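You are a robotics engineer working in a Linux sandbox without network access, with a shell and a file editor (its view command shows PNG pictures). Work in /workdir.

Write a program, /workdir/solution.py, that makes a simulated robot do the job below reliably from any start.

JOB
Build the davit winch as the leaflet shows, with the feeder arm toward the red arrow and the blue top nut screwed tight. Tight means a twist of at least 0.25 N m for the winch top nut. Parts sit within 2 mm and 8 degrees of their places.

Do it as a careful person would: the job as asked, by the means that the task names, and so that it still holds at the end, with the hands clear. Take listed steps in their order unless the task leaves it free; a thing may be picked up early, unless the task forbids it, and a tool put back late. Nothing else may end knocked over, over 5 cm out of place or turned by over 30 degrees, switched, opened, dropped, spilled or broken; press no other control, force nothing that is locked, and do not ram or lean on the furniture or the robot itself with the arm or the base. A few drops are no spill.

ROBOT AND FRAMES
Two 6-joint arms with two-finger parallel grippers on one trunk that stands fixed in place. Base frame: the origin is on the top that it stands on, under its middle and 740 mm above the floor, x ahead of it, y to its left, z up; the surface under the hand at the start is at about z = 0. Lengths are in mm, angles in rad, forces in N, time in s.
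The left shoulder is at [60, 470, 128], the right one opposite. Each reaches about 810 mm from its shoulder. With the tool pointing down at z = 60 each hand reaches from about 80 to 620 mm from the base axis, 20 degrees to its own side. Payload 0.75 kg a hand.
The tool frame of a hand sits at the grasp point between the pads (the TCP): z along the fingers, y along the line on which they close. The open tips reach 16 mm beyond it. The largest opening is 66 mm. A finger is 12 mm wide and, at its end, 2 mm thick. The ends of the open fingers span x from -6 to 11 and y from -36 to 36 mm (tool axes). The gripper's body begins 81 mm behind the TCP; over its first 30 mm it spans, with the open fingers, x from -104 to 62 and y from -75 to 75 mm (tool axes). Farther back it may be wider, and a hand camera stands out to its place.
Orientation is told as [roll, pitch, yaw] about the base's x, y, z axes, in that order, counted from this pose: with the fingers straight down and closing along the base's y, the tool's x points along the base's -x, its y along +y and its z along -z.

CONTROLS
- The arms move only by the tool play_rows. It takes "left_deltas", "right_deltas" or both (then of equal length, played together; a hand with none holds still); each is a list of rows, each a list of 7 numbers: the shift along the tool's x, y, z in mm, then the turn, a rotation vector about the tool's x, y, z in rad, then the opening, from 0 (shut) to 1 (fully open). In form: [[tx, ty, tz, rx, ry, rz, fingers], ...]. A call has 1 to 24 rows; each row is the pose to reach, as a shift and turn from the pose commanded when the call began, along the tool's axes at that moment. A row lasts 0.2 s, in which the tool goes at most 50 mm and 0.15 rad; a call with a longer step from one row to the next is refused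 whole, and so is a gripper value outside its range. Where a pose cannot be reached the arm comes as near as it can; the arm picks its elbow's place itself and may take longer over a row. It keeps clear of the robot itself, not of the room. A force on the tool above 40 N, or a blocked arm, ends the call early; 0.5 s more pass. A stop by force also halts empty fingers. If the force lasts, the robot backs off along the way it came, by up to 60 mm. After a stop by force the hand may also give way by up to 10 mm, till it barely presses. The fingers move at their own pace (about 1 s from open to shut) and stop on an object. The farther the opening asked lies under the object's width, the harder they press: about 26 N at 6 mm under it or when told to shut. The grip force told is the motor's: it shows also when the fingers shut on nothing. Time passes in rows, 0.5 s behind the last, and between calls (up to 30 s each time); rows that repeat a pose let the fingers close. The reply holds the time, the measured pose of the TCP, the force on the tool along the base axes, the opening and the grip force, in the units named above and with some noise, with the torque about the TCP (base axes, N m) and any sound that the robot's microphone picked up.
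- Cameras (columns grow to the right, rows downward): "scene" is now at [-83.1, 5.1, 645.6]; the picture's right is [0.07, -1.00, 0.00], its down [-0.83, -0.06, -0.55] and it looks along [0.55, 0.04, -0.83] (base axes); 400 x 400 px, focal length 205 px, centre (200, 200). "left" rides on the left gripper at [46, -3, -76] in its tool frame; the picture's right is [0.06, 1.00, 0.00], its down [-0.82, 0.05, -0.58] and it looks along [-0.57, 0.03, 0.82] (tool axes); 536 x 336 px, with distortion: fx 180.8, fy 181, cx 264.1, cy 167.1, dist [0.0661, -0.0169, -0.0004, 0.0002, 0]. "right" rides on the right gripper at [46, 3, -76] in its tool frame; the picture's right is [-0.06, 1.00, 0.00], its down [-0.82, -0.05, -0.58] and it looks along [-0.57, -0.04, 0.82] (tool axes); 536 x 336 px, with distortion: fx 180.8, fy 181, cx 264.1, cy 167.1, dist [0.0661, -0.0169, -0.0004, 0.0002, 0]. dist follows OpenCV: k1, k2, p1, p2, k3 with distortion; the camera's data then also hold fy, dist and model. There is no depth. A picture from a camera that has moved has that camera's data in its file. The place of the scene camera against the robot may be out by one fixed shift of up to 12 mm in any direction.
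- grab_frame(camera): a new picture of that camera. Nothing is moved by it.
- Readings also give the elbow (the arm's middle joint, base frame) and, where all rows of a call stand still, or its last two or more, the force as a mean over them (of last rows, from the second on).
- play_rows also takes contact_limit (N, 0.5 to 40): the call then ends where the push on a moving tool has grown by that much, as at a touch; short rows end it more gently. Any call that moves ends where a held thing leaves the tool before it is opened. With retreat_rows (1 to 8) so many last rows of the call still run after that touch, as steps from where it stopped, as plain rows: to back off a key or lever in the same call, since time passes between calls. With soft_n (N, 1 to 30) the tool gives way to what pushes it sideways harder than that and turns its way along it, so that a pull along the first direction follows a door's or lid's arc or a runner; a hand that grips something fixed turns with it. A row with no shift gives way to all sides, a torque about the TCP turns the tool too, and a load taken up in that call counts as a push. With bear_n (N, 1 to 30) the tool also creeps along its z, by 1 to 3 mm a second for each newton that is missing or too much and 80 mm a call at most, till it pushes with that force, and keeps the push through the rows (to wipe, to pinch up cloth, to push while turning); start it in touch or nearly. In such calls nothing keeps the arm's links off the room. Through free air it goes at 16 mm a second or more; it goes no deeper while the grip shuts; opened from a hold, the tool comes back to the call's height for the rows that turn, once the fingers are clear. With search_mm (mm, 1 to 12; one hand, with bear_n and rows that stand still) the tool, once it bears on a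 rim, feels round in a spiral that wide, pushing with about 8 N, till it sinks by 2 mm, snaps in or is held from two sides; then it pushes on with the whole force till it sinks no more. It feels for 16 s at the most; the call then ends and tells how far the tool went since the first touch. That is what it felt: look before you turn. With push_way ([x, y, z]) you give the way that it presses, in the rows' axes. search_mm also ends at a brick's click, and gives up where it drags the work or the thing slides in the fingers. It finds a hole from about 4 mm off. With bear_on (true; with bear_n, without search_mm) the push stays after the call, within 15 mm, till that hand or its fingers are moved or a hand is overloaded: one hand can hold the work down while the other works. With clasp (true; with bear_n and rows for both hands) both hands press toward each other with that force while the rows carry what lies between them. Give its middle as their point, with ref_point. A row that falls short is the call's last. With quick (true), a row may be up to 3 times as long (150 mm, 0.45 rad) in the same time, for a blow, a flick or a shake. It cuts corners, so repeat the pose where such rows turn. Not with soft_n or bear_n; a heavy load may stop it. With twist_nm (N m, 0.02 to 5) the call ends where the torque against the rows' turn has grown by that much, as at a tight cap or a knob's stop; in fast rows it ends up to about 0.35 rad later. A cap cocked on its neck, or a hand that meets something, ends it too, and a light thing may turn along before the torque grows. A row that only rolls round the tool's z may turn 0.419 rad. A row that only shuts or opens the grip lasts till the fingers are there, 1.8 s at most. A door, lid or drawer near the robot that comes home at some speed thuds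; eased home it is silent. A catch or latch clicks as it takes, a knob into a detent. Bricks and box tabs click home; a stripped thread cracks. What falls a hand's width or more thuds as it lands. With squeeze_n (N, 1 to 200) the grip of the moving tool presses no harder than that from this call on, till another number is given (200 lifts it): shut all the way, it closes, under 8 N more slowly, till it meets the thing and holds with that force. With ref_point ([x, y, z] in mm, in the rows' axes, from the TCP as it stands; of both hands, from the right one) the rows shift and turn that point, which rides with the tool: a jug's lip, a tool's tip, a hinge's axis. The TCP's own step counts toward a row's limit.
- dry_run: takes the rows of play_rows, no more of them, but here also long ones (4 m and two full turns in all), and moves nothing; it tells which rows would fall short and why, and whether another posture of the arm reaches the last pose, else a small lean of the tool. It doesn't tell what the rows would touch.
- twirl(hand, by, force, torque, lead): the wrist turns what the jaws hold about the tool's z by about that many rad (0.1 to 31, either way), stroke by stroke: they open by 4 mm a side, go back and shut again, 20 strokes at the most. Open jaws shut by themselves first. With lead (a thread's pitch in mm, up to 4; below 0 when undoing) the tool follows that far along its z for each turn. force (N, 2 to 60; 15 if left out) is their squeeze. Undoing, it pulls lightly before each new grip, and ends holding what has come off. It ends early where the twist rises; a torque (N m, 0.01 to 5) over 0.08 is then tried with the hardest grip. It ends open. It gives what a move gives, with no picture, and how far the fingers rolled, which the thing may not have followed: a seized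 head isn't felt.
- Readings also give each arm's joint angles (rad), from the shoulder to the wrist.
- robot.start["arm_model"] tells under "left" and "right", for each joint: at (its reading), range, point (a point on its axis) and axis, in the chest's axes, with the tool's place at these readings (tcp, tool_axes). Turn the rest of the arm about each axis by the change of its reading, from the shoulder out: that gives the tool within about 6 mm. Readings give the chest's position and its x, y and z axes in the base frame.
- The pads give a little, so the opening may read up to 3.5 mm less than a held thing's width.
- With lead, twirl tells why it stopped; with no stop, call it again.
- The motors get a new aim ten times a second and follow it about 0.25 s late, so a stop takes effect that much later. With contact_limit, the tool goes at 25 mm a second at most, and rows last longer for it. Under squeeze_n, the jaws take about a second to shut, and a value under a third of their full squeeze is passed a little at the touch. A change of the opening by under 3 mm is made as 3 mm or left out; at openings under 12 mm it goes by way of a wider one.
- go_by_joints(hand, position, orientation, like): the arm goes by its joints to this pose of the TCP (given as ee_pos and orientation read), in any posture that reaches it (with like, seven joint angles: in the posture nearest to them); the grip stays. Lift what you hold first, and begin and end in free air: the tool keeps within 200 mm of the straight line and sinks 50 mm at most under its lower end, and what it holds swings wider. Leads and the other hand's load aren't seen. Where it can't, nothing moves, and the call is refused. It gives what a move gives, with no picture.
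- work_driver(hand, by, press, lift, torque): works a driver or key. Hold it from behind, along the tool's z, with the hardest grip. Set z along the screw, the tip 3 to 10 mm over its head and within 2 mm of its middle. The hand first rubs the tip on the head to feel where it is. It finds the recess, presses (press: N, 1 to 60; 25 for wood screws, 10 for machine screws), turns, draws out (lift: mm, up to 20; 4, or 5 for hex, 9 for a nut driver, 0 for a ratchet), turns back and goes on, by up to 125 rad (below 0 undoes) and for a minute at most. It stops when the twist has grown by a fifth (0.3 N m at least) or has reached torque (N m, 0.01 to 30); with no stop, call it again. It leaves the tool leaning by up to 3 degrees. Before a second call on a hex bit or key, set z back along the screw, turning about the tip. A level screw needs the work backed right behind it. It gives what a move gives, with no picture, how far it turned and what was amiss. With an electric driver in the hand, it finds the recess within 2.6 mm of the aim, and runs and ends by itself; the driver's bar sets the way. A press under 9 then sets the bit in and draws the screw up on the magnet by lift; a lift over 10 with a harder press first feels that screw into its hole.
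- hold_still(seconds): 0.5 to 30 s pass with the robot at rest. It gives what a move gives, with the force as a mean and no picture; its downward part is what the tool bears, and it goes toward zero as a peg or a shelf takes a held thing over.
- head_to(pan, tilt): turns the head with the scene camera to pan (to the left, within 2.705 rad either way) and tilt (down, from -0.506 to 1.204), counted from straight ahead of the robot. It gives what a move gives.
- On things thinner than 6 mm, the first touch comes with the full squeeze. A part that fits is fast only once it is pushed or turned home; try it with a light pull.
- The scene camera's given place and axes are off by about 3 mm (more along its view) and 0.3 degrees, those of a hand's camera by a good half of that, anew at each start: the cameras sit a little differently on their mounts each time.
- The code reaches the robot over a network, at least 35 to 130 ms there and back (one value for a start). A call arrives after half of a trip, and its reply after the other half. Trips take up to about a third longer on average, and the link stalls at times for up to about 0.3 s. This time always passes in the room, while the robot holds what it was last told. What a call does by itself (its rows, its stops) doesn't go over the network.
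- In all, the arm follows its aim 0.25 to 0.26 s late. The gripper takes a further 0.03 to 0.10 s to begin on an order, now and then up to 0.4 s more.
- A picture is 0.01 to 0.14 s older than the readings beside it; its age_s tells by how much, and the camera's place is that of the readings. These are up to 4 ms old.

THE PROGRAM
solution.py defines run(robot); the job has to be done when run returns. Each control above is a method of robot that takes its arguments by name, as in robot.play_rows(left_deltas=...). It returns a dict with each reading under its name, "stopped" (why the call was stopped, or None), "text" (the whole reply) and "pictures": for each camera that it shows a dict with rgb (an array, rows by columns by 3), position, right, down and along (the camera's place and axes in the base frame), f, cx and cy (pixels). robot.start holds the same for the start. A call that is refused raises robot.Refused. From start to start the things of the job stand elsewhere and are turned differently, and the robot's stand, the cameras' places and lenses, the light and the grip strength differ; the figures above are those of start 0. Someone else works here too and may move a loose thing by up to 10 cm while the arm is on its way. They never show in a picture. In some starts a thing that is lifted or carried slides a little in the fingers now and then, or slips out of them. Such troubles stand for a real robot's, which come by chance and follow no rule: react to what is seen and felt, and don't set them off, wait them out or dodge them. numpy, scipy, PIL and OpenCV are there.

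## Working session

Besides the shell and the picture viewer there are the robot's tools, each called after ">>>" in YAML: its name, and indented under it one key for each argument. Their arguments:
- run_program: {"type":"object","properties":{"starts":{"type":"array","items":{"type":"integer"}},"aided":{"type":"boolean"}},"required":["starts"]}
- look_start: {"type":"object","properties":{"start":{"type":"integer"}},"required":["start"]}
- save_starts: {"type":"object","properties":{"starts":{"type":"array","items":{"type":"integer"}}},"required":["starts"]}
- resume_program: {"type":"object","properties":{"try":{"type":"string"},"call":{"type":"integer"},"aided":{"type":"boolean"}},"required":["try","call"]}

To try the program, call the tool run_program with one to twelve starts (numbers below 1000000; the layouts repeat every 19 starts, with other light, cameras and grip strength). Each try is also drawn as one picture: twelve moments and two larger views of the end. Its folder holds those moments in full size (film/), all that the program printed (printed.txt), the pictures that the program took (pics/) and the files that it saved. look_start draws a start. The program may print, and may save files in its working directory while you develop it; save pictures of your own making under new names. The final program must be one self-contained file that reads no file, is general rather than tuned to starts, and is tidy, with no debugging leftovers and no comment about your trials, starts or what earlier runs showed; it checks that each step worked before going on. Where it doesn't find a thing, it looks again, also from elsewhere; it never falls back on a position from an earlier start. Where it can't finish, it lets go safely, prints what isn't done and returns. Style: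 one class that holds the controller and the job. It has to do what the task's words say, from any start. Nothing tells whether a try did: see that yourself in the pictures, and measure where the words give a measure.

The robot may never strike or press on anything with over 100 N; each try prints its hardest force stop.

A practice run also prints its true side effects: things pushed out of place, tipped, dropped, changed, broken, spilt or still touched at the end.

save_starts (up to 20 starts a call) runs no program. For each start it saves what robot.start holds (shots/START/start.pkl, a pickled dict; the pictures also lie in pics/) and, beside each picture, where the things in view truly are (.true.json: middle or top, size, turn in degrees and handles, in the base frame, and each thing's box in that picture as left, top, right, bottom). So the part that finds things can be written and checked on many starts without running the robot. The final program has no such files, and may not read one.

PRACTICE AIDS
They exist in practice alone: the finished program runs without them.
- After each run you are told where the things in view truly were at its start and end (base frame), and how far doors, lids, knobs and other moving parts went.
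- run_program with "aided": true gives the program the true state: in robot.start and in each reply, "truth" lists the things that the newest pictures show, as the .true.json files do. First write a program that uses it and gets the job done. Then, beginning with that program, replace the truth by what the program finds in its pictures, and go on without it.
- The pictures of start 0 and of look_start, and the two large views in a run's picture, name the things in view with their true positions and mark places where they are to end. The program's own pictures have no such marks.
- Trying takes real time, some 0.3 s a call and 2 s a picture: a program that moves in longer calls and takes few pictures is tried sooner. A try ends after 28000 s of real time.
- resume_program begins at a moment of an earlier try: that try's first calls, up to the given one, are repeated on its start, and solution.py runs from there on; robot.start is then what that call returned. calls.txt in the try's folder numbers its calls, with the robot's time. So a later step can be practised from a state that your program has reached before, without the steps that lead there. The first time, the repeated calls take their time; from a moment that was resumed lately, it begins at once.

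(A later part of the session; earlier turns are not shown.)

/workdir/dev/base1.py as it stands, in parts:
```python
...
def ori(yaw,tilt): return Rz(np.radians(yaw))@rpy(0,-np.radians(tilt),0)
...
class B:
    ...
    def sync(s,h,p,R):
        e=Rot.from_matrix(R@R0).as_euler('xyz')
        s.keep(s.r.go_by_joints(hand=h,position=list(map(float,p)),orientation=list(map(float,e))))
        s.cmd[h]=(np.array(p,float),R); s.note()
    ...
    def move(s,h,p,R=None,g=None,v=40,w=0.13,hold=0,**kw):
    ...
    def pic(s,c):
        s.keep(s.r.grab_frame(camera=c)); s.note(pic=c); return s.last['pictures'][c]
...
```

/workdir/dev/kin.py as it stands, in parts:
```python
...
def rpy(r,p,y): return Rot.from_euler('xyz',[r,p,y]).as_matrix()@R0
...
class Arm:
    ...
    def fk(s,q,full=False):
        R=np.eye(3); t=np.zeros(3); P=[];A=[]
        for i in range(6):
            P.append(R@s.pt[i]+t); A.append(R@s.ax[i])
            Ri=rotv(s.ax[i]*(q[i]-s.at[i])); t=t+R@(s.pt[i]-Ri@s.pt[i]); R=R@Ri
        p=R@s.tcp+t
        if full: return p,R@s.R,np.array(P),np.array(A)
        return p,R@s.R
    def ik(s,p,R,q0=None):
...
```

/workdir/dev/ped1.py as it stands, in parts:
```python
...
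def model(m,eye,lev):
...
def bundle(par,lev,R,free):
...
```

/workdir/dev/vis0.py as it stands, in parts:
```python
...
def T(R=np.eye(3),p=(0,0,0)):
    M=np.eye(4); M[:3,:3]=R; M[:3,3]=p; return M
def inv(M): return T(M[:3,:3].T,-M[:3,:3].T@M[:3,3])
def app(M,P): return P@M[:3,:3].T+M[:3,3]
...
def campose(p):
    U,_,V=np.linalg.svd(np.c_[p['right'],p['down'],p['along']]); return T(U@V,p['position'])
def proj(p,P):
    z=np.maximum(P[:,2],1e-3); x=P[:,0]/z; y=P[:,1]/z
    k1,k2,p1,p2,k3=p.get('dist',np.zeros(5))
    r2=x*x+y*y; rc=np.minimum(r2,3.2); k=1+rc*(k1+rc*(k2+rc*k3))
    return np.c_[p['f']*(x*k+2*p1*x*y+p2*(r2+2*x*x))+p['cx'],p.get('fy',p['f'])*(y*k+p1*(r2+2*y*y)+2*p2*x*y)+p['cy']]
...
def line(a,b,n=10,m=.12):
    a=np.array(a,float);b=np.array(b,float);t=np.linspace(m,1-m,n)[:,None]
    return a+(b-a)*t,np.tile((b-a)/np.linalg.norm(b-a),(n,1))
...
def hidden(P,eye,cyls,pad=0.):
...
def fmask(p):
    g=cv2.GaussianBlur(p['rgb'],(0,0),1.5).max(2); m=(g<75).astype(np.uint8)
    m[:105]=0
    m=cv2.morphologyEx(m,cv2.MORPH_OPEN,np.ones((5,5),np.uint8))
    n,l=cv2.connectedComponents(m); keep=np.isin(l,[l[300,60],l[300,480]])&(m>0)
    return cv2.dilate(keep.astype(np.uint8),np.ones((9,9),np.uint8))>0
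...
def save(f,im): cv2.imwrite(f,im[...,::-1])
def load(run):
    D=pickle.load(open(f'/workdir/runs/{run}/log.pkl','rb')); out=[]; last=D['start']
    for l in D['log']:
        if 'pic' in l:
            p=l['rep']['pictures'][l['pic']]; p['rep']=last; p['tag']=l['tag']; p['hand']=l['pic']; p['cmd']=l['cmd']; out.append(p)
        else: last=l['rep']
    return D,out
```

View /tmp/m.png

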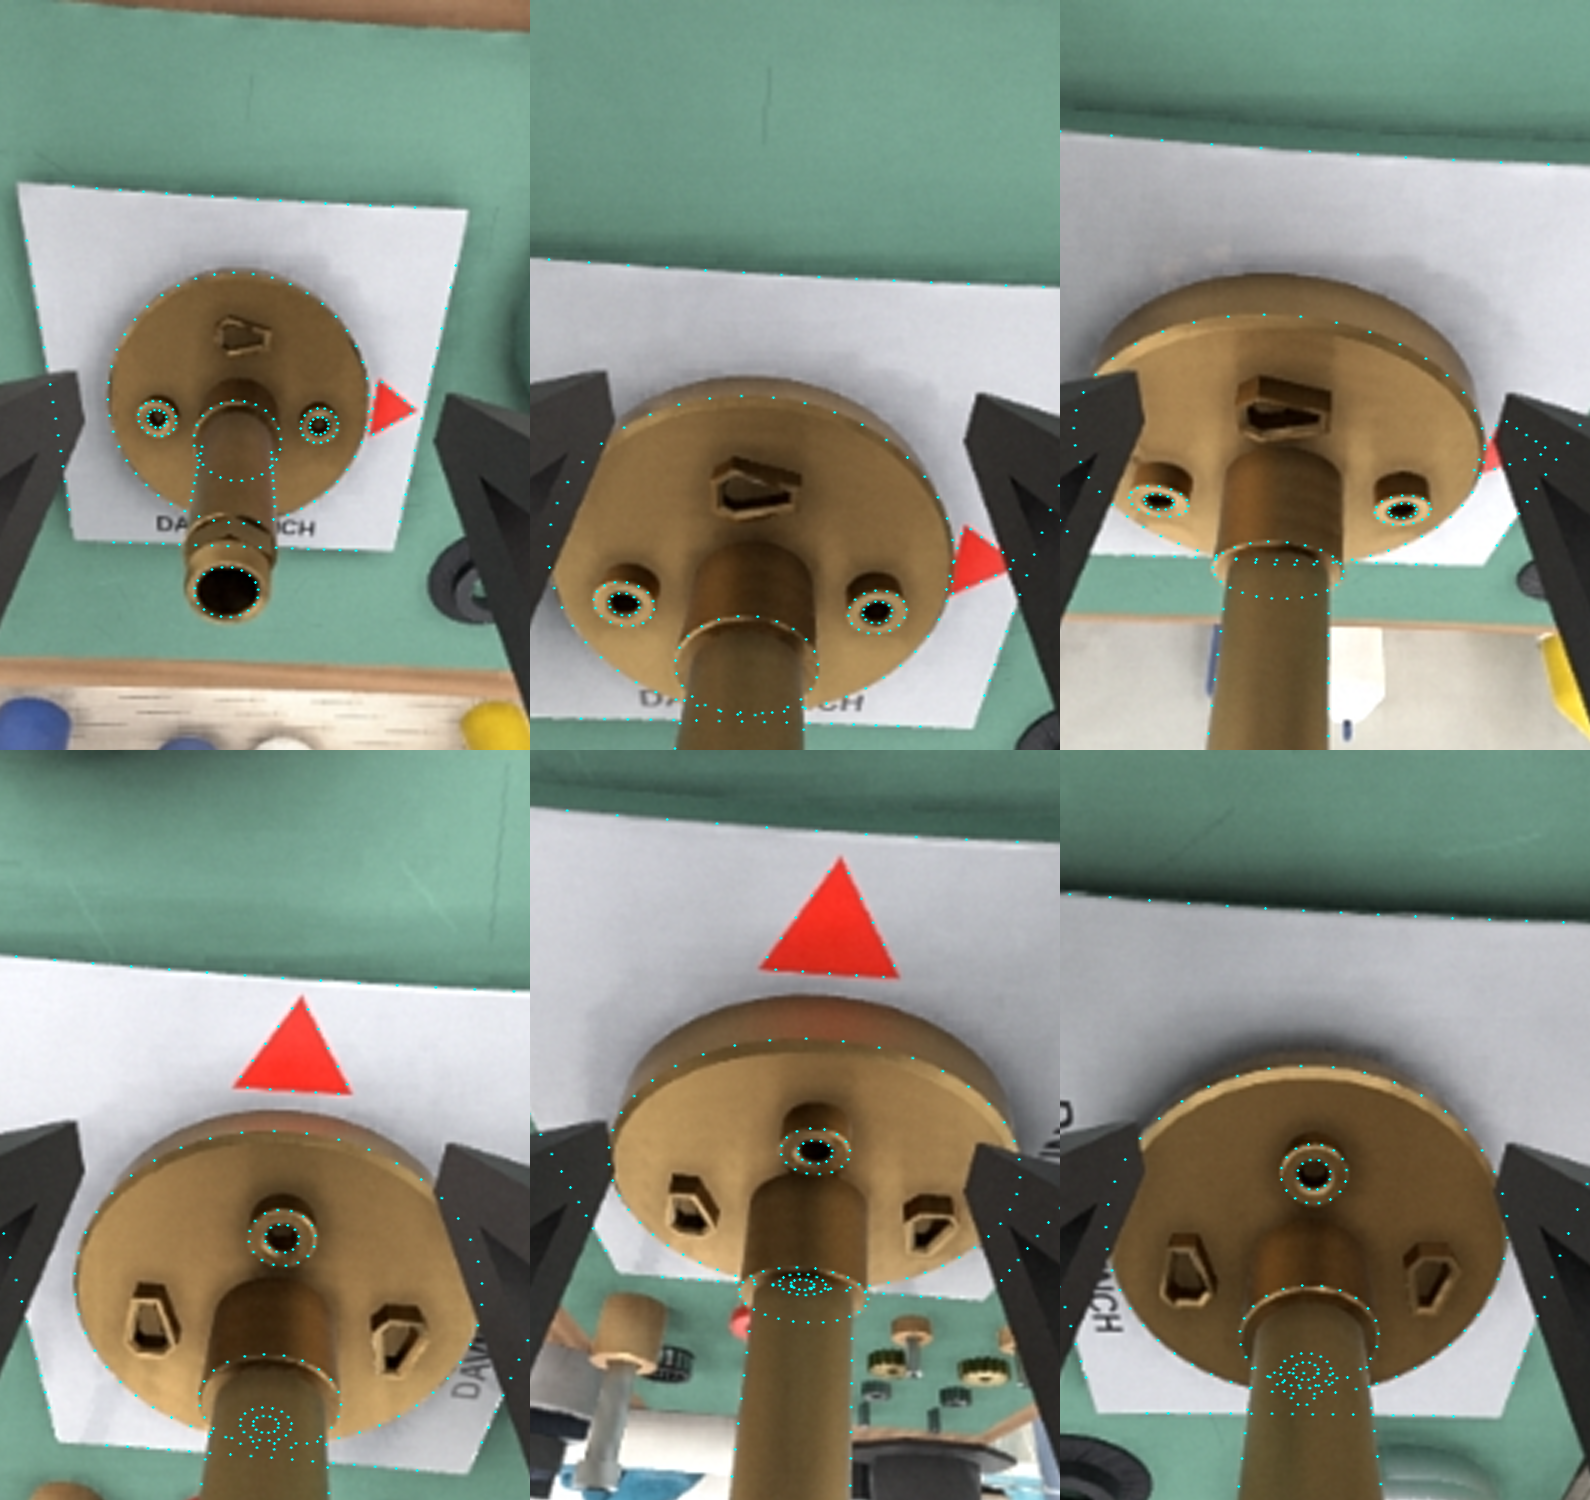

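```bash
cd /workdir/dev && cat >> vis0.py <<'EOF'
def rectify(p,M,o,ex,ey,w,h,s):
    """image of the plane o+ex*x+ey*y, x in +-w, y in +-h (up), s px per mm"""
    X,Y=np.meshgrid(np.arange(-w,w,1/s),np.arange(h,-h,-1/s))
    P=np.array(o)+X.reshape(-1,1)*ex+Y.reshape(-1,1)*ey
    uv=proj(p,app(M,P)).astype(np.float32).reshape(*X.shape,2)
    return cv2.remap(p['rgb'],uv[...,0],uv[...,1],cv2.INTER_CUBIC)
def grid(im,w,h,s,step=5,oy=0,ox=0):
    im=np.ascontiguousarray(im.astype(np.uint8)); ov=im.copy()
    for x in np.arange(np.ceil((ox-w)/step)*step,ox+w,step):
        X=int(round((x-ox+w)*s)); cv2.line(ov,(X,0),(X,im.shape[0]),(0,255,255),1); cv2.putText(im,'%g'%x,(X+1,10),0,.35,(255,255,255))
    for y in np.arange(np.ceil((oy-h)/step)*step,oy+h,step):
        Y=int(round((h-(y-oy))*s)); cv2.line(ov,(0,Y),(im.shape[1],Y),(0,255,255),1); cv2.putText(im,'%g'%y,(0,Y-1),0,.35,(255,255,255))
    return cv2.addWeighted(im,.8,ov,.2,0)
EOF
cat > ped2.py <<'EOF'
import ped1
from ped1 import *
par,Ms=pickle.load(open('ped.pkl','rb'))
for p,M in zip(pics,Ms):
    p['M']=M;p['M0']=inv(campose(p))@Wp; p['mask']=fmask(p); p['img']=cv2.GaussianBlur(p['rgb'].astype(np.float32),(0,0),.6)
pics[:]=[p for i,p in enumerate(pics[:31]) if i not in(19,23,28)]
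d=1.0
for k in('pz','dz','cz','sz'): par[k]+=d
for p in pics: p['M']=p['M']@T(p=[0,0,-d])
for R in (2,2,2,1.5,1.5): bundle(par,2,R,[k for k in par if k not in('px','tz','tr')])
pickle.dump((par,pics),open('ped2.pkl','wb'))
EOF
python3 ped2.py | tail -2
cat > ped3.py <<'EOF'
from vis0 import *
par,pics=pickle.load(open('ped2.pkl','rb'))
ex,ey,ez=np.eye(3)
row=[]
for z in (39,40,41,42,43):
    col=[]
    for sg in (1,-1):
        ims=[]
        for p in pics:
            eye=inv(p['M'])[:3,3]; c=np.array([0,37*sg,z])
            if np.linalg.norm(eye-c)<190 and not hidden(c[None],eye,[(0,0,26,50,161)])[0]:
                uv=proj(p,app(p['M'],c[None]))[0]
                if not p['mask'][int(uv[1]),int(uv[0])]: ims.append(rectify(p,p['M'],c,ex*sg,ey*sg,14,11,11).astype(float))
        col.append(grid(np.clip(np.mean(ims,0)*1.6,0,255),14,11,11,5,37))
    row.append(np.vstack(col))
top=np.hstack(row)
row=[]
print([(i,inv(p['M'])[:3,3].round().tolist()) for i,p in enumerate(pics)])
for i in (1,4,10,13,16):
    p=pics[i]; eye=inv(p['M'])[:3,3]; d=eye*[1,1,0]; d/=np.linalg.norm(d)
    row.append(grid(np.clip(rectify(p,p['M'],[0,0,140],np.cross(ez,d),ez,22,35,7)*1.3,0,255),22,35,7,5,140))
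save('/tmp/m.png',np.vstack([top,np.hstack(row)]))
EOF
python3 ped3.py
```

```text
{'px': 90.0, 'py': 85.01, 'pz': 20.15, 'ox': 0.1, 'oy': 0.14, 'dr': 60.0, 'dz': 34.69, 'a0': 64.85, 'a1': 86.65, 'aw': 15.29, 'cr': 18.1, 'cz': 66.75, 'pr': 13.84, 'sx': 36.26, 'sr': 8.41, 'sz': 45.17, 'sh': 4.17, 'tr': 12.0, 'th': 8.35, 'tz': 161.0} {'sock1': 0.24, 'top': 0.25, 'disc': 0.13, 'hole1': 0.31, 'collar': 0.28, 'plate': 0.08, 'sock-1': 0.22, 'post': 0.23, 'arrow': 0.11, 'hole-1': 0.25}
{'px': 90.0, 'py': 85.01, 'pz': 20.19, 'ox': 0.1, 'oy': 0.14, 'dr': 59.99, 'dz': 34.73, 'a0': 64.85, 'a1': 86.64, 'aw': 15.29, 'cr': 18.11, 'cz': 66.8, 'pr': 13.85, 'sx': 36.26, 'sr': 8.42, 'sz': 45.22, 'sh': 4.17, 'tr': 12.0, 'th': 8.32, 'tz': 161.0} {'sock1': 0.24, 'top': 0.24, 'disc': 0.14, 'hole1': 0.31, 'collar': 0.27, 'plate': 0.08, 'sock-1': 0.21, 'post': 0.22, 'arrow': 0.11, 'hole-1': 0.27}
[(0, [3.0, 94.0, 273.0]), (1, [5.0, 105.0, 208.0]), (2, [5.0, 109.0, 162.0]), (3, [4.0, 122.0, 245.0]), (4, [5.0, 136.0, 188.0]), (5, [5.0, 137.0, 133.0]), (6, [88.0, 88.0, 256.0]), (7, [94.0, 94.0, 192.0]), (8, [96.0, 96.0, 139.0]), (9, [103.0, 1.0, 276.0]), (10, [110.0, 1.0, 205.0]), (11, [111.0, 3.0, 158.0]), (12, [129.0, 1.0, 250.0]), (13, [138.0, 4.0, 187.0]), (14, [138.0, 2.0, 131.0]), (15, [113.0, -44.0, 281.0]), (16, [112.0, -68.0, 215.0]), (17, [112.0, -71.0, 143.0]), (18, [74.0, 68.0, 278.0]), (19, [81.0, 82.0, 168.0]), (20, [-75.0, 84.0, 270.0]), (21, [-83.0, 88.0, 208.0]), (22, [-89.0, 1.0, 286.0]), (23, [-99.0, -2.0, 220.0]), (24, [-100.0, -4.0, 169.0]), (25, [-113.0, -0.0, 266.0]), (26, [-124.0, -2.0, 147.0]), (27, [-1.0, 144.0, 157.0])]
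```

View /tmp/m.png

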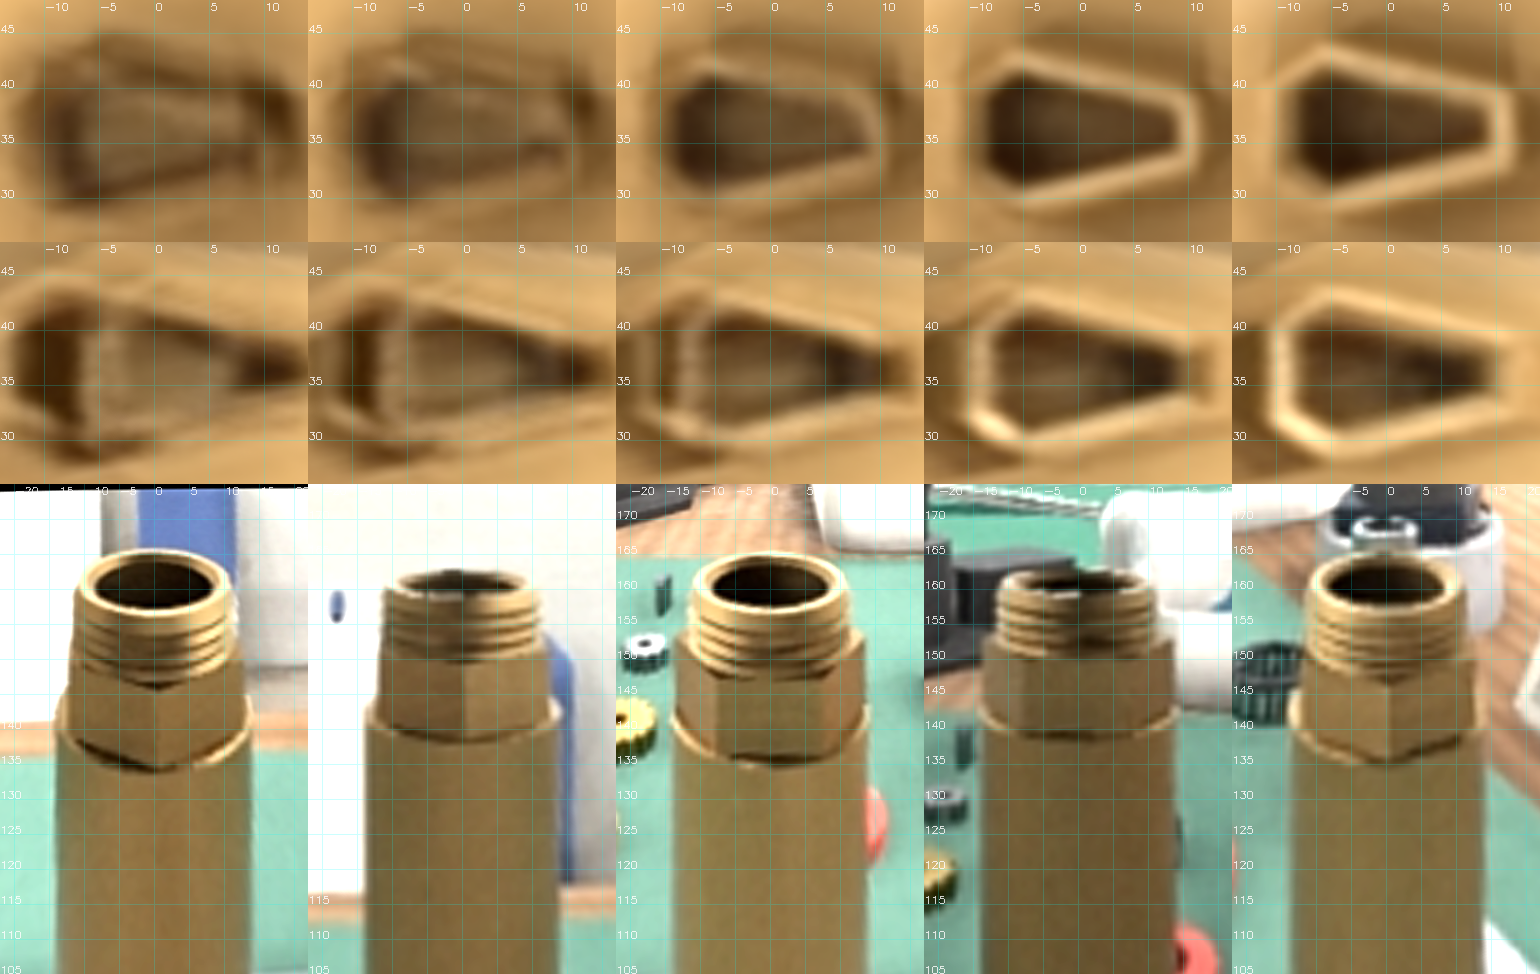

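```bash
cd /workdir && cat > dev/poses1.py <<'EOF'
LEFT=[([340,110,235],-45,10),([330,110,205],-45,0),([440,130,200],-35,15),([560,200,170],-30,25),
([520,124,110],-37,30),([535,112,50],-37,45),([600,190,60],-28,45),([665,245,55],-20,45),([600,280,130],-20,25),([585,302,80],-20,20),
([560,330,80],-60,40),([470,260,160],-30,10),([430,270,135],-30,45),([380,130,210],-45,10),([230,70,190],-80,15),([195,55,140],-75,40),([300,60,220],-45,10),([380,20,200],-45,0)]
RIGHT=[([250,-170,290],45,55),([250,-170,230],45,55),([210,-170,170],60,10),([260,-120,150],45,15),([300,-20,200],55,35),([205,-255,70],45,0),([204,-256,45],33,40),([251,-209,50],45,0),([297,-163,50],45,20),([330,-128,65],45,35),([233,-28,55],60,30),([177,-85,55],60,30),([124,-138,55],60,0),([330,-350,200],20,0)]
EOF
cat > /tmp/t.py <<'EOF'
import sys; sys.path.insert(0,'/workdir/dev')
from base1 import *
from poses1 import *
np.set_printoptions(precision=2,suppress=True,linewidth=200)
d=pickle.load(open('/workdir/shots/9/start.pkl','rb'))
def clear(P):
    best=1e9
    for cx,cy,yaw in((144,246,47),(169,272,41),(178,251,43),(160,233,46)):
        u=np.array([np.cos(np.radians(yaw)),np.sin(np.radians(yaw)),0]); E=np.array([cx,cy,265])+np.linspace(-210,210,85)[:,None]*u
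        S=np.vstack([np.linspace(P[1],P[2],40),np.linspace(P[2],P[4],40)])
        best=min(best,np.linalg.norm(S[:,None]-E[None],axis=2).min())
    return best
for h,L in(('left',LEFT),('right',RIGHT)):
    A=Arm(d['arm_model'][h]); q=A.at
    for p,y,t in L:
        q,e=A.ik(np.array(p,float),ori(y,t),q); print(h,p,y,t,q,round(e),round(clear(A.fk(q,True)[2])))
EOF
python3 /tmp/t.py
```

```text
left [340, 110, 235] -45 10 [ 0.92  0.22  1.28 -0.02  1.48  0.13] 0 142
left [330, 110, 205] -45 0 [0.93 0.32 1.22 0.   1.61 0.14] 0 121
left [440, 130, 200] -35 15 [ 0.74  0.35  1.21 -0.04  1.32  0.14] 0 112
left [560, 200, 170] -30 25 [ 0.49  0.45  1.19  0.02  1.07 -0.04] 0 92
left [520, 124, 110] -37 30 [ 0.64  0.47  1.39  0.    0.76 -0.  ] 0 83
left [535, 112, 50] -37 45 [ 0.65  0.53  1.62 -0.    0.2  -0.  ] 0 54
left [600, 190, 60] -28 45 [ 0.48  0.55  1.55  0.04  0.26 -0.05] 0 51
left [665, 245, 55] -20 45 [ 0.36  0.67  1.34 -0.02  0.34  0.02] 0 39
left [600, 280, 130] -20 25 [ 0.34  0.49  1.27  0.01  0.95 -0.02] 0 84
left [585, 302, 80] -20 20 [ 0.3   0.51  1.38  0.02  0.91 -0.05] 0 66
left [560, 330, 80] -60 40 [ 0.07  0.41  1.67  0.82  0.82 -1.49] 0 68
left [470, 260, 160] -30 10 [ 0.47  0.24  1.49  0.01  1.24 -0.06] 0 118
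left [430, 270, 135] -30 45 [ 0.48 -0.12  2.24  0.12  0.24 -0.15] 0 22
left [380, 130, 210] -45 10 [ 0.82  0.25  1.31 -0.01  1.41  0.03] 0 134
left [230, 70, 190] -80 15 [ 1.14  0.09  1.61  0.07  1.19 -0.28] 0 134
left [195, 55, 140] -75 40 [ 1.23 -0.06  2.11  0.12  0.4  -0.17] 0 44
left [300, 60, 220] -45 10 [ 1.06  0.29  1.22 -0.05  1.46  0.28] 0 130
left [380, 20, 200] -45 0 [0.95 1.   0.03 0.   2.11 0.17] 10 38
right [250, -170, 290] 45 55 [ 1.19 -0.53  2.14 -0.53  0.68  0.67] 0 411
right [250, -170, 230] 45 55 [ 1.19 -0.5   2.32 -0.72  0.51  0.89] 0 395
right [210, -170, 170] 60 10 [ 1.11 -0.17  1.96 -0.01  1.17  0.07] 0 349
right [260, -120, 150] 45 15 [ 1.09  0.02  1.83 -0.09  1.04  0.34] 0 327
right [300, -20, 200] 55 35 [ 1.12  0.14  1.61 -0.13  0.79  0.22] 0 310
right [205, -255, 70] 45 0 [ 0.98 -0.17  2.32  0.    0.99  0.19] 0 387
right [204, -256, 45] 33 40 [ 1.32 -0.33  2.79 -1.31  0.47  1.9 ] 0 421
right [251, -209, 50] 45 0 [0.94 0.06 2.12 0.   0.95 0.15] 0 375
right [297, -163, 50] 45 20 [ 0.94  0.08  2.15 -0.1   0.57  0.23] 0 377
right [330, -128, 65] 45 35 [ 0.94  0.11  2.16 -0.32  0.29  0.44] 0 376
right [233, -28, 55] 60 30 [ 1.24  0.25  1.94 -0.22  0.44  0.37] 0 262
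right [177, -85, 55] 60 30 [ 1.35  0.06  2.22 -0.41  0.39  0.64] 0 280
right [124, -138, 55] 60 0 [1.38 0.1  2.06 0.   0.98 0.33] 0 246
right [330, -350, 200] 20 0 [ 0.42 -0.2   1.89  0.    1.46  0.07] 0 543
```

```bash
cd /workdir && sed -i 's/(\[430,270,135\],-30,45),/([420,230,170],-30,30),/; s/(\[380,20,200\],-45,0)/([340,70,205],-45,0)/' dev/poses1.py && cat dev/base1.py dev/poses1.py > solution.py; cat >> solution.py <<'EOF'
import time
def run(robot):
    b=B(robot); t0=time.time(); print('wall start',time.strftime('%H:%M:%S'))
    try: job(b)
    finally: b.save(); print('wall end',time.strftime('%H:%M:%S'),time.time()-t0)
def job(b):
    b.move('right',[330,-350,230],rpy(0,0,0.3))
    b.sync('left',[420,400,270],ori(-20,0)); b.pic('scene')
    for p,y,t in LEFT:
        b.move('left',p,ori(y,t),hold=1); b.pic('left')
    b.sync('right',[300,-250,230],ori(40,20))
    for i,(p,y,t) in enumerate(RIGHT):
        b.move('right',p,ori(y,t),hold=1); b.pic('right')
        if i==1:
            b.move('left',[340,70,205],ori(45,0),hold=1); b.pic('right'); b.move('left',[420,400,270],ori(-20,0))
EOF
```

```text
(no output)
```

>>> run_program:
  starts: [3,5,14]

```text
start 3: the program ran to its end; ended at 67 s after 71 calls; force stops 0; side effects: none; picture: runs/008_start3/film.png
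truly, at the start (base frame, mm): gear axle middle [339.0, -120.0, 25.0], turned 45.0 degrees; large winch gear middle [297.0, -163.0, 14.0], turned 45.0 degrees; large winch gear middle [255.0, -120.0, 14.0], turned 45.0 degrees; thrust ring middle [233.0, -28.0, 13.0], turned 45.0 degrees; roller bearing middle [177.0, -85.0, 17.0], turned 45.0 degrees; bearing spacer middle [124.0, -138.0, 14.0], turned 45.0 degrees; roller bearing middle [124.0, -32.0, 17.0], turned 45.0 degrees; winch drum middle [453.0, 240.0, 49.0], turned 45.0 degrees; black tailing jaw middle [544.0, 106.0, 16.0], turned 45.0 degrees; grey tailing jaw middle [619.0, 180.0, 16.0], turned 45.0 degrees; line feeder arm middle [590.0, 300.0, 30.0], turned 45.0 degrees; winch spindle middle [182.0, 30.0, 58.0], turned 45.0 degrees; winch top nut middle [679.0, 240.0, 16.0], turned 45.0 degrees; winch pedestal middle [357.0, 74.0, 85.0], turned 45.0 degrees; winch leaflet middle [144.0, 246.0, 133.0], turned 47.0 degrees; winch kit board middle [375.0, 57.0, 22.0], turned 45.0 degrees
truly, at the end (base frame, mm): gear axle middle [339.0, -120.0, 25.0], turned 45.0 degrees; large winch gear middle [297.0, -163.0, 14.0], turned 45.0 degrees; small winch gear middle [251.0, -209.0, 14.0], turned 45.0 degrees; winch pawl middle [209.0, -251.0, 19.0], turned 45.0 degrees; gear axle middle [296.0, -78.0, 25.0], turned 34.0 degrees; large winch gear middle [255.0, -120.0, 14.0], turned 45.0 degrees; small winch gear middle [209.0, -166.0, 14.0], turned 45.0 degrees; winch pawl middle [166.0, -208.0, 19.0], turned 45.0 degrees; thrust ring middle [233.0, -28.0, 13.0], turned 45.0 degrees; roller bearing middle [177.0, -85.0, 17.0], turned 45.0 degrees; bearing spacer middle [124.0, -138.0, 14.0], turned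 45.0 degrees; roller bearing middle [124.0, -32.0, 17.0], turned 45.0 degrees; winch drum middle [453.0, 240.0, 49.0], turned 45.0 degrees; black tailing jaw middle [544.0, 106.0, 16.0], turned 45.0 degrees; grey tailing jaw middle [619.0, 180.0, 16.0], turned 45.0 degrees; line feeder arm middle [590.0, 300.0, 30.0], turned 45.0 degrees
truly, parts that move: blue mailer front wall turns from 90 (shut) to 0 (open) degrees: 0 at the start, 0 to 0 on the way, 0 at the end; blue mailer right front ear turns from 90 (shut) to 0 (open) degrees: -0 at the start, -0 to -0 on the way, -0 at the end; blue mailer left front ear turns from 90 (shut) to 0 (open) degrees: -0 at the start, -0 to -0 on the way, -0 at the end
wall start 07:09:03
wall end 07:12:36 213.1170892715454

start 5: the program ran to its end; ended at 65 s after 71 calls; force stops 0; side effects: none; picture: runs/008_start5/film.png
truly, at the start (base frame, mm): gear axle middle [339.0, -120.0, 25.0], turned 45.0 degrees; large winch gear middle [297.0, -163.0, 14.0], turned 45.0 degrees; gear axle middle [297.0, -78.0, 25.0], turned 45.0 degrees; large winch gear middle [255.0, -120.0, 14.0], turned 45.0 degrees; thrust ring middle [233.0, -28.0, 13.0], turned 45.0 degrees; roller bearing middle [177.0, -85.0, 17.0], turned 45.0 degrees; bearing spacer middle [124.0, -138.0, 14.0], turned 45.0 degrees; roller bearing middle [124.0, -32.0, 17.0], turned 45.0 degrees; winch drum middle [453.0, 240.0, 49.0], turned 45.0 degrees; black tailing jaw middle [544.0, 106.0, 16.0], turned 45.0 degrees; grey tailing jaw middle [619.0, 180.0, 16.0], turned 45.0 degrees; line feeder arm middle [590.0, 300.0, 30.0], turned 45.0 degrees; winch spindle middle [182.0, 30.0, 58.0], turned 45.0 degrees; winch top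 nut middle [679.0, 240.0, 16.0], turned 45.0 degrees; winch pedestal middle [357.0, 74.0, 85.0], turned 45.0 degrees; winch leaflet middle [169.0, 272.0, 133.0], turned 41.0 degrees
truly, at the end (base frame, mm): large winch gear middle [297.0, -163.0, 14.0], turned 45.0 degrees; small winch gear middle [251.0, -209.0, 14.0], turned 45.0 degrees; winch pawl middle [209.0, -251.0, 19.0], turned 45.0 degrees; gear axle middle [297.0, -78.0, 25.0], turned 46.0 degrees; large winch gear middle [255.0, -120.0, 14.0], turned 45.0 degrees; small winch gear middle [209.0, -166.0, 14.0], turned 45.0 degrees; winch pawl middle [167.0, -208.0, 19.0], turned 45.0 degrees; thrust ring middle [233.0, -28.0, 13.0], turned 45.0 degrees; roller bearing middle [176.0, -87.0, 17.0], turned 48.0 degrees; bearing spacer middle [124.0, -138.0, 14.0], turned 45.0 degrees; roller bearing middle [124.0, -32.0, 17.0], turned 45.0 degrees; winch drum middle [453.0, 240.0, 49.0], turned 45.0 degrees; black tailing jaw middle [530.0, 39.0, 16.0], turned 46.0 degrees; grey tailing jaw middle [631.0, 189.0, 16.0], turned 52.0 degrees; line feeder arm middle [590.0, 300.0, 30.0], turned 45.0 degrees; winch spindle middle [182.0, 30.0, 58.0], turned 45.0 degrees
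truly, parts that move: blue mailer right front ear turns from 90 (shut) to 0 (open) degrees: -0 at the start, -0 to -0 on the way, -0 at the end; blue mailer front wall turns from 90 (shut) to 0 (open) degrees: 0 at the start, 0 to 0 on the way, 0 at the end
wall start 07:09:07
wall end 07:12:40 212.90405559539795

start 14: the program ran to its end; ended at 65 s after 71 calls; force stops 0; side effects: none; picture: runs/008_start14/film.png
truly, at the start (base frame, mm): gear axle middle [339.0, -120.0, 25.0], turned 45.0 degrees; large winch gear middle [297.0, -163.0, 14.0], turned 45.0 degrees; small winch gear middle [251.0, -209.0, 14.0], turned 45.0 degrees; gear axle middle [297.0, -78.0, 25.0], turned 45.0 degrees; large winch gear middle [255.0, -120.0, 14.0], turned 45.0 degrees; small winch gear middle [209.0, -166.0, 14.0], turned 45.0 degrees; thrust ring middle [233.0, -28.0, 13.0], turned 45.0 degrees; roller bearing middle [177.0, -85.0, 17.0], turned 45.0 degrees; bearing spacer middle [124.0, -138.0, 14.0], turned 45.0 degrees; roller bearing middle [124.0, -32.0, 17.0], turned 45.0 degrees; winch drum middle [453.0, 240.0, 49.0], turned 45.0 degrees; black tailing jaw middle [544.0, 106.0, 16.0], turned 45.0 degrees; grey tailing jaw middle [619.0, 180.0, 16.0], turned 45.0 degrees; line feeder arm middle [590.0, 300.0, 30.0], turned 45.0 degrees; winch spindle middle [182.0, 30.0, 58.0], turned 45.0 degrees; winch top nut middle [679.0, 240.0, 16.0], turned 45.0 degrees
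truly, at the end (base frame, mm): large winch gear middle [297.0, -163.0, 14.0], turned 45.0 degrees; small winch gear middle [251.0, -209.0, 14.0], turned 45.0 degrees; winch pawl middle [209.0, -251.0, 19.0], turned 45.0 degrees; gear axle middle [297.0, -78.0, 25.0], turned 45.0 degrees; large winch gear middle [255.0, -120.0, 14.0], turned 45.0 degrees; small winch gear middle [209.0, -166.0, 14.0], turned 45.0 degrees; winch pawl middle [167.0, -208.0, 19.0], turned 45.0 degrees; thrust ring middle [233.0, -28.0, 13.0], turned 45.0 degrees; roller bearing middle [177.0, -85.0, 17.0], turned 45.0 degrees; bearing spacer middle [124.0, -138.0, 14.0], turned 45.0 degrees; roller bearing middle [124.0, -32.0, 17.0], turned 45.0 degrees; winch drum middle [453.0, 240.0, 49.0], turned 45.0 degrees; black tailing jaw middle [544.0, 106.0, 16.0], turned 45.0 degrees; grey tailing jaw middle [619.0, 180.0, 16.0], turned 45.0 degrees; line feeder arm middle [590.0, 300.0, 30.0], turned 45.0 degrees; winch spindle middle [182.0, 30.0, 58.0], turned 45.0 degrees
wall start 07:09:07
wall end 07:12:29 201.89195132255554
```

```bash
cd /workdir; ls runs/
```

```text
002_start1
003_start9
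004_start9
005_start9
006_start4
007_start4
008_start14
008_start3
008_start5
```

```bash
cd /workdir/dev && cat > /tmp/t.py <<'EOF'
import sys; sys.path.insert(0,'/workdir/dev')
from vis0 import *
D,pics=load('008_start14')
R=[p for p in pics if p['hand']=='right']
D,pf=load('007_start4'); pf=[p for p in pf if p['tag']=='fingers']
print([p['rep']['left_finger_gap'] for p in pf])
g=lambda im:(255*(im/255.)**.6).astype(np.uint8)
a=[g(R[i]['rgb']) for i in (0,1,2)]
b=[g(pf[i]['rgb']) for i in (4,1,3)]
save('/tmp/m.png',np.vstack([np.hstack(a),np.hstack(b)]))
EOF
python3 /tmp/t.py
```

```text
[49.9, 33.1, 16.0, 0.0, 65.9]
```

View /tmp/m.png

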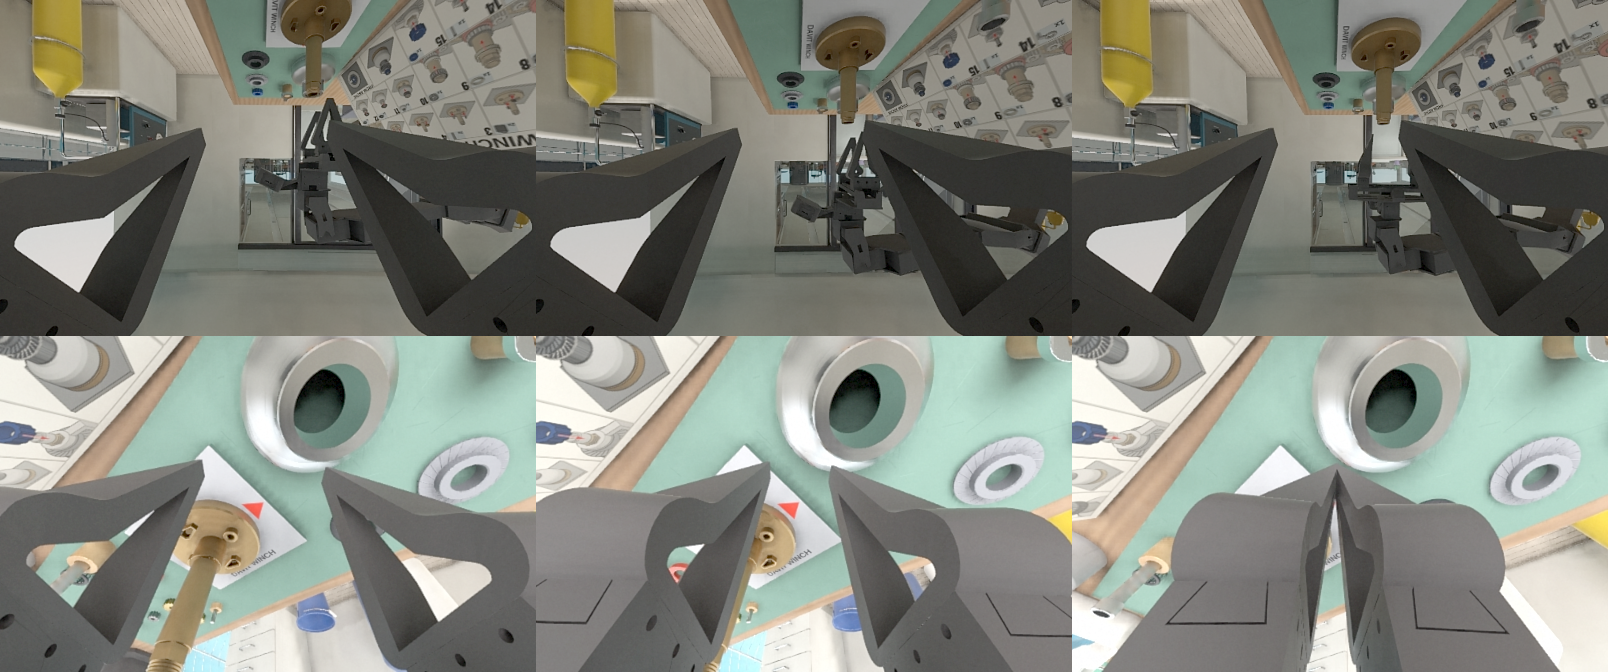

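```bash
cd /workdir/dev && cat > /tmp/t.py <<'EOF'
import sys; sys.path.insert(0,'/workdir/dev')
from vis0 import *
D,pf=load('007_start4'); pf=[p for p in pf if p['tag']=='fingers']
def tool(p):
    r=p['rep']; h=p['hand']; return T(rpy(*r[h+'_orientation']),r[h+'_ee_pos'])
print(inv(tool(pf[0]))@campose(pf[0]))
X,Y,Z=np.meshgrid(np.arange(-30,50,1.),np.arange(-4,70,1.),np.arange(-75,25,1.),indexing='ij')
P=np.c_[X.ravel(),Y.ravel(),Z.ravel()]; ok=np.ones(len(P),bool); seen=np.zeros(len(P),int)
for p in pf:
    im=cv2.GaussianBlur(p['rgb'],(0,0),.7).astype(int)
    m=((im.max(2)<105)&(im.max(2)-im.min(2)<14)).astype(np.uint8); m[:118]=0
    m=cv2.morphologyEx(m,cv2.MORPH_CLOSE,np.ones((3,3),np.uint8))
    m=cv2.dilate(m,np.ones((5,5),np.uint8))>0
    M=inv(campose(p))@tool(p); g=p['rep']['left_finger_gap']/2
    for s in(1,-1):
        Pc=app(M,(P+[0,g,0])*[1,s,1]); uv=proj(p,Pc)
        v=(Pc[:,2]>3)&(uv[:,0]>0)&(uv[:,0]<535)&(uv[:,1]>0)&(uv[:,1]<335)&(np.hypot(Pc[:,0],Pc[:,1])<1.7*Pc[:,2])
        seen+=v
        ok[v]&=m[uv[v,1].round().astype(int),uv[v,0].round().astype(int)]
V=(ok&(seen>=4)).reshape(X.shape)
for z in range(22,-70,-5):
    k=z+75; S=V[:,:,k]
    if S.any():
        xs,ys=np.nonzero(S); xm=xs.max()
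        print(z,'x',xs.min()-30,xm-30,'y',ys.min()-4,ys.max()-4,'y at xmax-2',ys[xs>=xm-2].min()-4,ys[xs>=xm-2].max()-4)
D,pics=load('008_start14')
R=[p for p in pics if p['hand']=='right']
print(inv(tool(R[0]))@campose(R[0]))
out=[]
for p,sz in((R[0],1),(R[1],1),(R[2],0)):
    r=p['rep']; Tl=T(rpy(*r['left_orientation']),r['left_ee_pos']); M=inv(campose(p))@Tl
    ex,ey,ez=np.eye(3)
    im=rectify(p,M,[0,0,-70],ex if sz else ey,-ez,130,100,2.)
    out.append(grid(255*(im/255.)**.6,130,100,2.,20,70))
save('/tmp/m.png',np.hstack(out))
EOF
python3 /tmp/t.py
```

```text
[[  0.06  -0.82  -0.57  47.02]
 [  1.     0.05   0.03  -3.16]
 [ -0.    -0.57   0.82 -76.29]
 [  0.     0.     0.     1.  ]]
22 x -30 6 y 2 69 y at xmax-2 2 7
17 x -30 8 y 1 69 y at xmax-2 1 7
12 x -30 10 y 0 69 y at xmax-2 1 8
7 x -30 12 y 0 69 y at xmax-2 0 7
2 x -30 14 y 0 69 y at xmax-2 0 7
-3 x -30 15 y 0 69 y at xmax-2 0 9
-8 x -30 17 y -1 69 y at xmax-2 -1 7
-13 x -30 18 y -1 69 y at xmax-2 -1 9
-18 x -30 20 y -1 69 y at xmax-2 -1 8
-23 x -30 21 y -1 69 y at xmax-2 -1 9
-28 x -30 23 y -2 69 y at xmax-2 -2 7
-33 x -30 25 y -2 69 y at xmax-2 -2 7
-38 x -30 26 y -2 68 y at xmax-2 -2 8
-43 x -30 28 y -2 69 y at xmax-2 -2 6
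-48 x -30 29 y -2 68 y at xmax-2 -2 25
-53 x -30 31 y -4 68 y at xmax-2 -2 22
-58 x -30 34 y -3 62 y at xmax-2 -3 14
-63 x -9 38 y -3 45 y at xmax-2 -3 9
-68 x 12 41 y -3 26 y at xmax-2 -3 2
[[ -0.06  -0.82  -0.57  45.72]
 [  1.    -0.05  -0.04   2.37]
 [  0.    -0.58   0.82 -76.1 ]
 [  0.     0.     0.     1.  ]]
```

View /tmp/m.png

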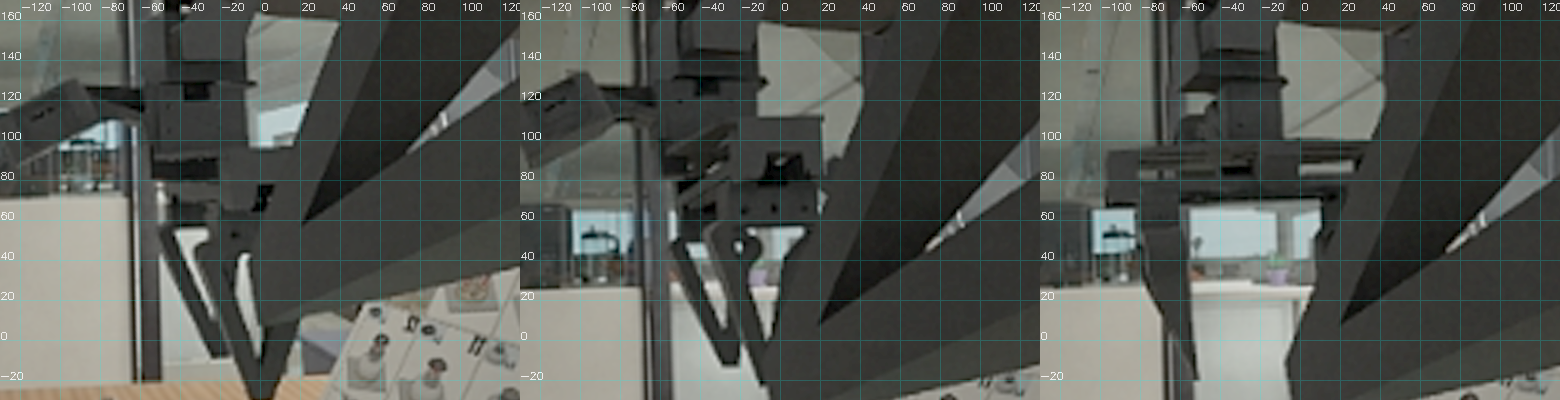

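```bash
mkdir -p /workdir/src && cd /workdir/src && cat > a_geometry.py <<'EOF'
"""Builds the davit winch from the kit on the mat, in the order of the leaflet.

The arms' readings are several millimetres and degrees off, so everything is located by fitting
the known outlines of the pedestal and the parts to the pictures of the hand cameras.
Lengths are in mm, angles in rad; poses are 4 x 4 matrices.
"""
import math
from types import SimpleNamespace as Record

import cv2
import numpy as np
from scipy.spatial.transform import Rotation

UP = np.array([0.0, 0.0, 1.0])
POINTING_DOWN = np.diag([-1.0, 1.0, -1.0])


# ---------------------------------------------------------------- poses

def rot(axis, angle):
    """Rotation matrix about the x (0), y (1) or z (2) axis."""
    c, s = math.cos(angle), math.sin(angle)
    i, j = (axis + 1) % 3, (axis + 2) % 3
    R = np.eye(3)
    R[i, i], R[i, j], R[j, i], R[j, j] = c, -s, s, c
    return R


def pose(R=None, p=(0, 0, 0)):
    M = np.eye(4)
    if R is not None:
        M[:3, :3] = R
    M[:3, 3] = p
    return M


def upright(p, yaw=0.0):
    return pose(rot(2, yaw), p)


def inverse(M):
    return pose(M[:3, :3].T, -M[:3, :3].T @ M[:3, 3])


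def apply(M, points):
    return np.asarray(points) @ M[:3, :3].T + M[:3, 3]


def shifted(M, by):
    return pose(M[:3, :3], M[:3, 3] + by)


def from_vector(v):
    """Pose from a shift and a rotation vector."""
    return pose(cv2.Rodrigues(np.array(v[3:6], float))[0], v[:3])


def to_vector(M):
    return np.r_[M[:3, 3], Rotation.from_matrix(M[:3, :3]).as_rotvec()]


def skew(v):
    return np.array([[0, -v[2], v[1]], [v[2], 0, -v[0]], [-v[1], v[0], 0]])


def adjoint(M):
    """Carries a small motion (shift, turn) from the frame M to its parent."""
    A = np.zeros((6, 6))
    A[:3, :3] = A[3:, 3:] = M[:3, :3]
    A[:3, 3:] = skew(M[:3, 3]) @ M[:3, :3]
    return A


def wrap(angle, period=2 * math.pi):
    return (angle + period / 2) % period - period / 2


def yaw_of(M):
    return math.atan2(M[1, 0], M[0, 0])


def lean_of(M):
    return math.acos(min(1.0, max(-1.0, M[2, 2])))


def heading(angle):
    return np.array([math.cos(angle), math.sin(angle), 0.0])


def tool_axes(yaw, tilt):
    """Fingers pointing down, their tips swung forward by tilt; the camera is behind them."""
    return rot(2, yaw) @ rot(1, -tilt) @ POINTING_DOWN


def norm(v):
    return np.linalg.norm(v, axis=-1)


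# ---------------------------------------------------------------- arm kinematics
# Joints: waist, shoulder, elbow, forearm roll, wrist pitch, wrist roll.

WRIST_TO_TOOL = np.array([[0.0, 0, 1], [0, 1, 0], [-1, 0, 0]])


def arm_dimensions(model, chest):
    points = np.array(model['point'], float)
    shoulder, elbow, wrist = points[1], points[3], points[5]
    upper = elbow - shoulder
    return Record(shoulder=shoulder + chest, upper=norm(upper), fore=norm(wrist - elbow),
                  hand=norm(np.array(model['tcp']) - wrist),
                  bend=math.acos(upper[2] / norm(upper)) - model['at'][1],
                  limits=np.array(model['range'])[[0, 1, 3, 4, 5, 6]])


def forward(arm, q):
    """The tool's pose, and a point on and the direction of each joint's axis."""
    waist = rot(2, q[0])
    lean = q[1] + arm.bend
    elbow = arm.shoulder + arm.upper * (waist @ [math.sin(lean), 0, math.cos(lean)])
    fore = waist @ rot(1, q[1] + q[2] - math.pi / 2)
    wrist = elbow + arm.fore * fore[:, 0]
    rolled = fore @ rot(0, q[3])
    hand = rolled @ rot(1, q[4]) @ rot(0, q[5])
    points = np.array([arm.shoulder, arm.shoulder, elbow, wrist, wrist, wrist])
    axes = np.array([UP, waist[:, 1], waist[:, 1], fore[:, 0], rolled[:, 1], hand[:, 0]])
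    return pose(hand @ WRIST_TO_TOOL, wrist + arm.hand * hand[:, 0]), points, axes


def joints_for(arm, tool):
    """Joint angles with the elbow up and the wrist bent down; None if out of reach."""
    x, y, z = tool[:3, 3] - arm.hand * tool[:3, 2] - arm.shoulder
    out, span = math.hypot(x, y), math.sqrt(x * x + y * y + z * z)
    if not 120 < span < arm.upper + arm.fore - 0.5:
        return None
    rise = math.atan2(z, out) + math.acos((arm.upper ** 2 + span ** 2 - arm.fore ** 2) / (2 * arm.upper * span))
    slope = math.atan2(z - arm.upper * math.sin(rise), out - arm.upper * math.cos(rise))
    waist, shoulder = math.atan2(y, x), math.pi / 2 - rise - arm.bend
    W = (rot(2, waist) @ rot(1, -slope)).T @ tool[:3, :3] @ WRIST_TO_TOOL.T
    return np.array([waist, shoulder, math.pi / 2 - slope - shoulder, math.atan2(W[1, 0], -W[2, 0]),
                     math.acos(min(1.0, max(-1.0, W[0, 0]))), math.atan2(W[0, 1], W[0, 2])])


def jacobian(tool, points, axes):
    """Motion of the tool (shift, turn; base axes) for each joint."""
    return np.vstack([np.cross(axes, tool[:3, 3] - points).T, axes.T])
EOF
cat > /tmp/t.py <<'EOF'
import sys; sys.path.insert(0,'/workdir/dev'); sys.path.insert(0,'/workdir/src')
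from a_geometry import *
import pickle
np.set_printoptions(precision=1,suppress=True,linewidth=200)
def read(r,h): return pose(Rotation.from_euler('xyz',r[h+'_orientation']).as_matrix()@POINTING_DOWN,r[h+'_ee_pos'])
for run in ('008_start3','008_start5','008_start14'):
  D=pickle.load(open(f'/workdir/runs/{run}/log.pkl','rb'))
  for h in ('left','right'):
    arm=arm_dimensions(D['start']['arm_model'][h],np.array(D['start']['chest position']))
    prev=None; rows=[]
    for l in D['log'][1:]:
        if 'pic' in l: continue
        qc=joints_for(arm,pose(l['cmd'][h][1],l['cmd'][h][0])); q=joints_for(arm,read(l['rep'],h))
        if prev is not None and np.abs(qc-prev).max()>1e-3:
            rows.append(np.r_[qc-prev,(q-qc)*1000])
        prev=qc
    rows=np.array(rows[1:]); 
    if run=='008_start3' and h=='left': print(arm,q,l['rep'][h+'_joint angles'],norm(forward(arm,q)[0]-read(l['rep'],h)))
    s=''
    for j in range(6):
        a=rows[rows[:,j]>.03,6+j]; b=rows[rows[:,j]<-.03,6+j]
        s+=' | +%5.1f(%3.1f) -%5.1f(%3.1f)'%(a.mean(),a.std(),b.mean(),b.std())
    print(run,h,s)
EOF
python3 /tmp/t.py
```

```text
Traceback (most recent call last):
  File "/tmp/t.py", line 18, in <module>
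    if run=='008_start3' and h=='left': print(arm,q,l['rep'][h+'_joint angles'],norm(forward(arm,q)[0]-read(l['rep'],h)))
                                                    ~~~~~~~~^^^^^^^^^^^^^^^^^^^
KeyError: 'left_joint angles'
```

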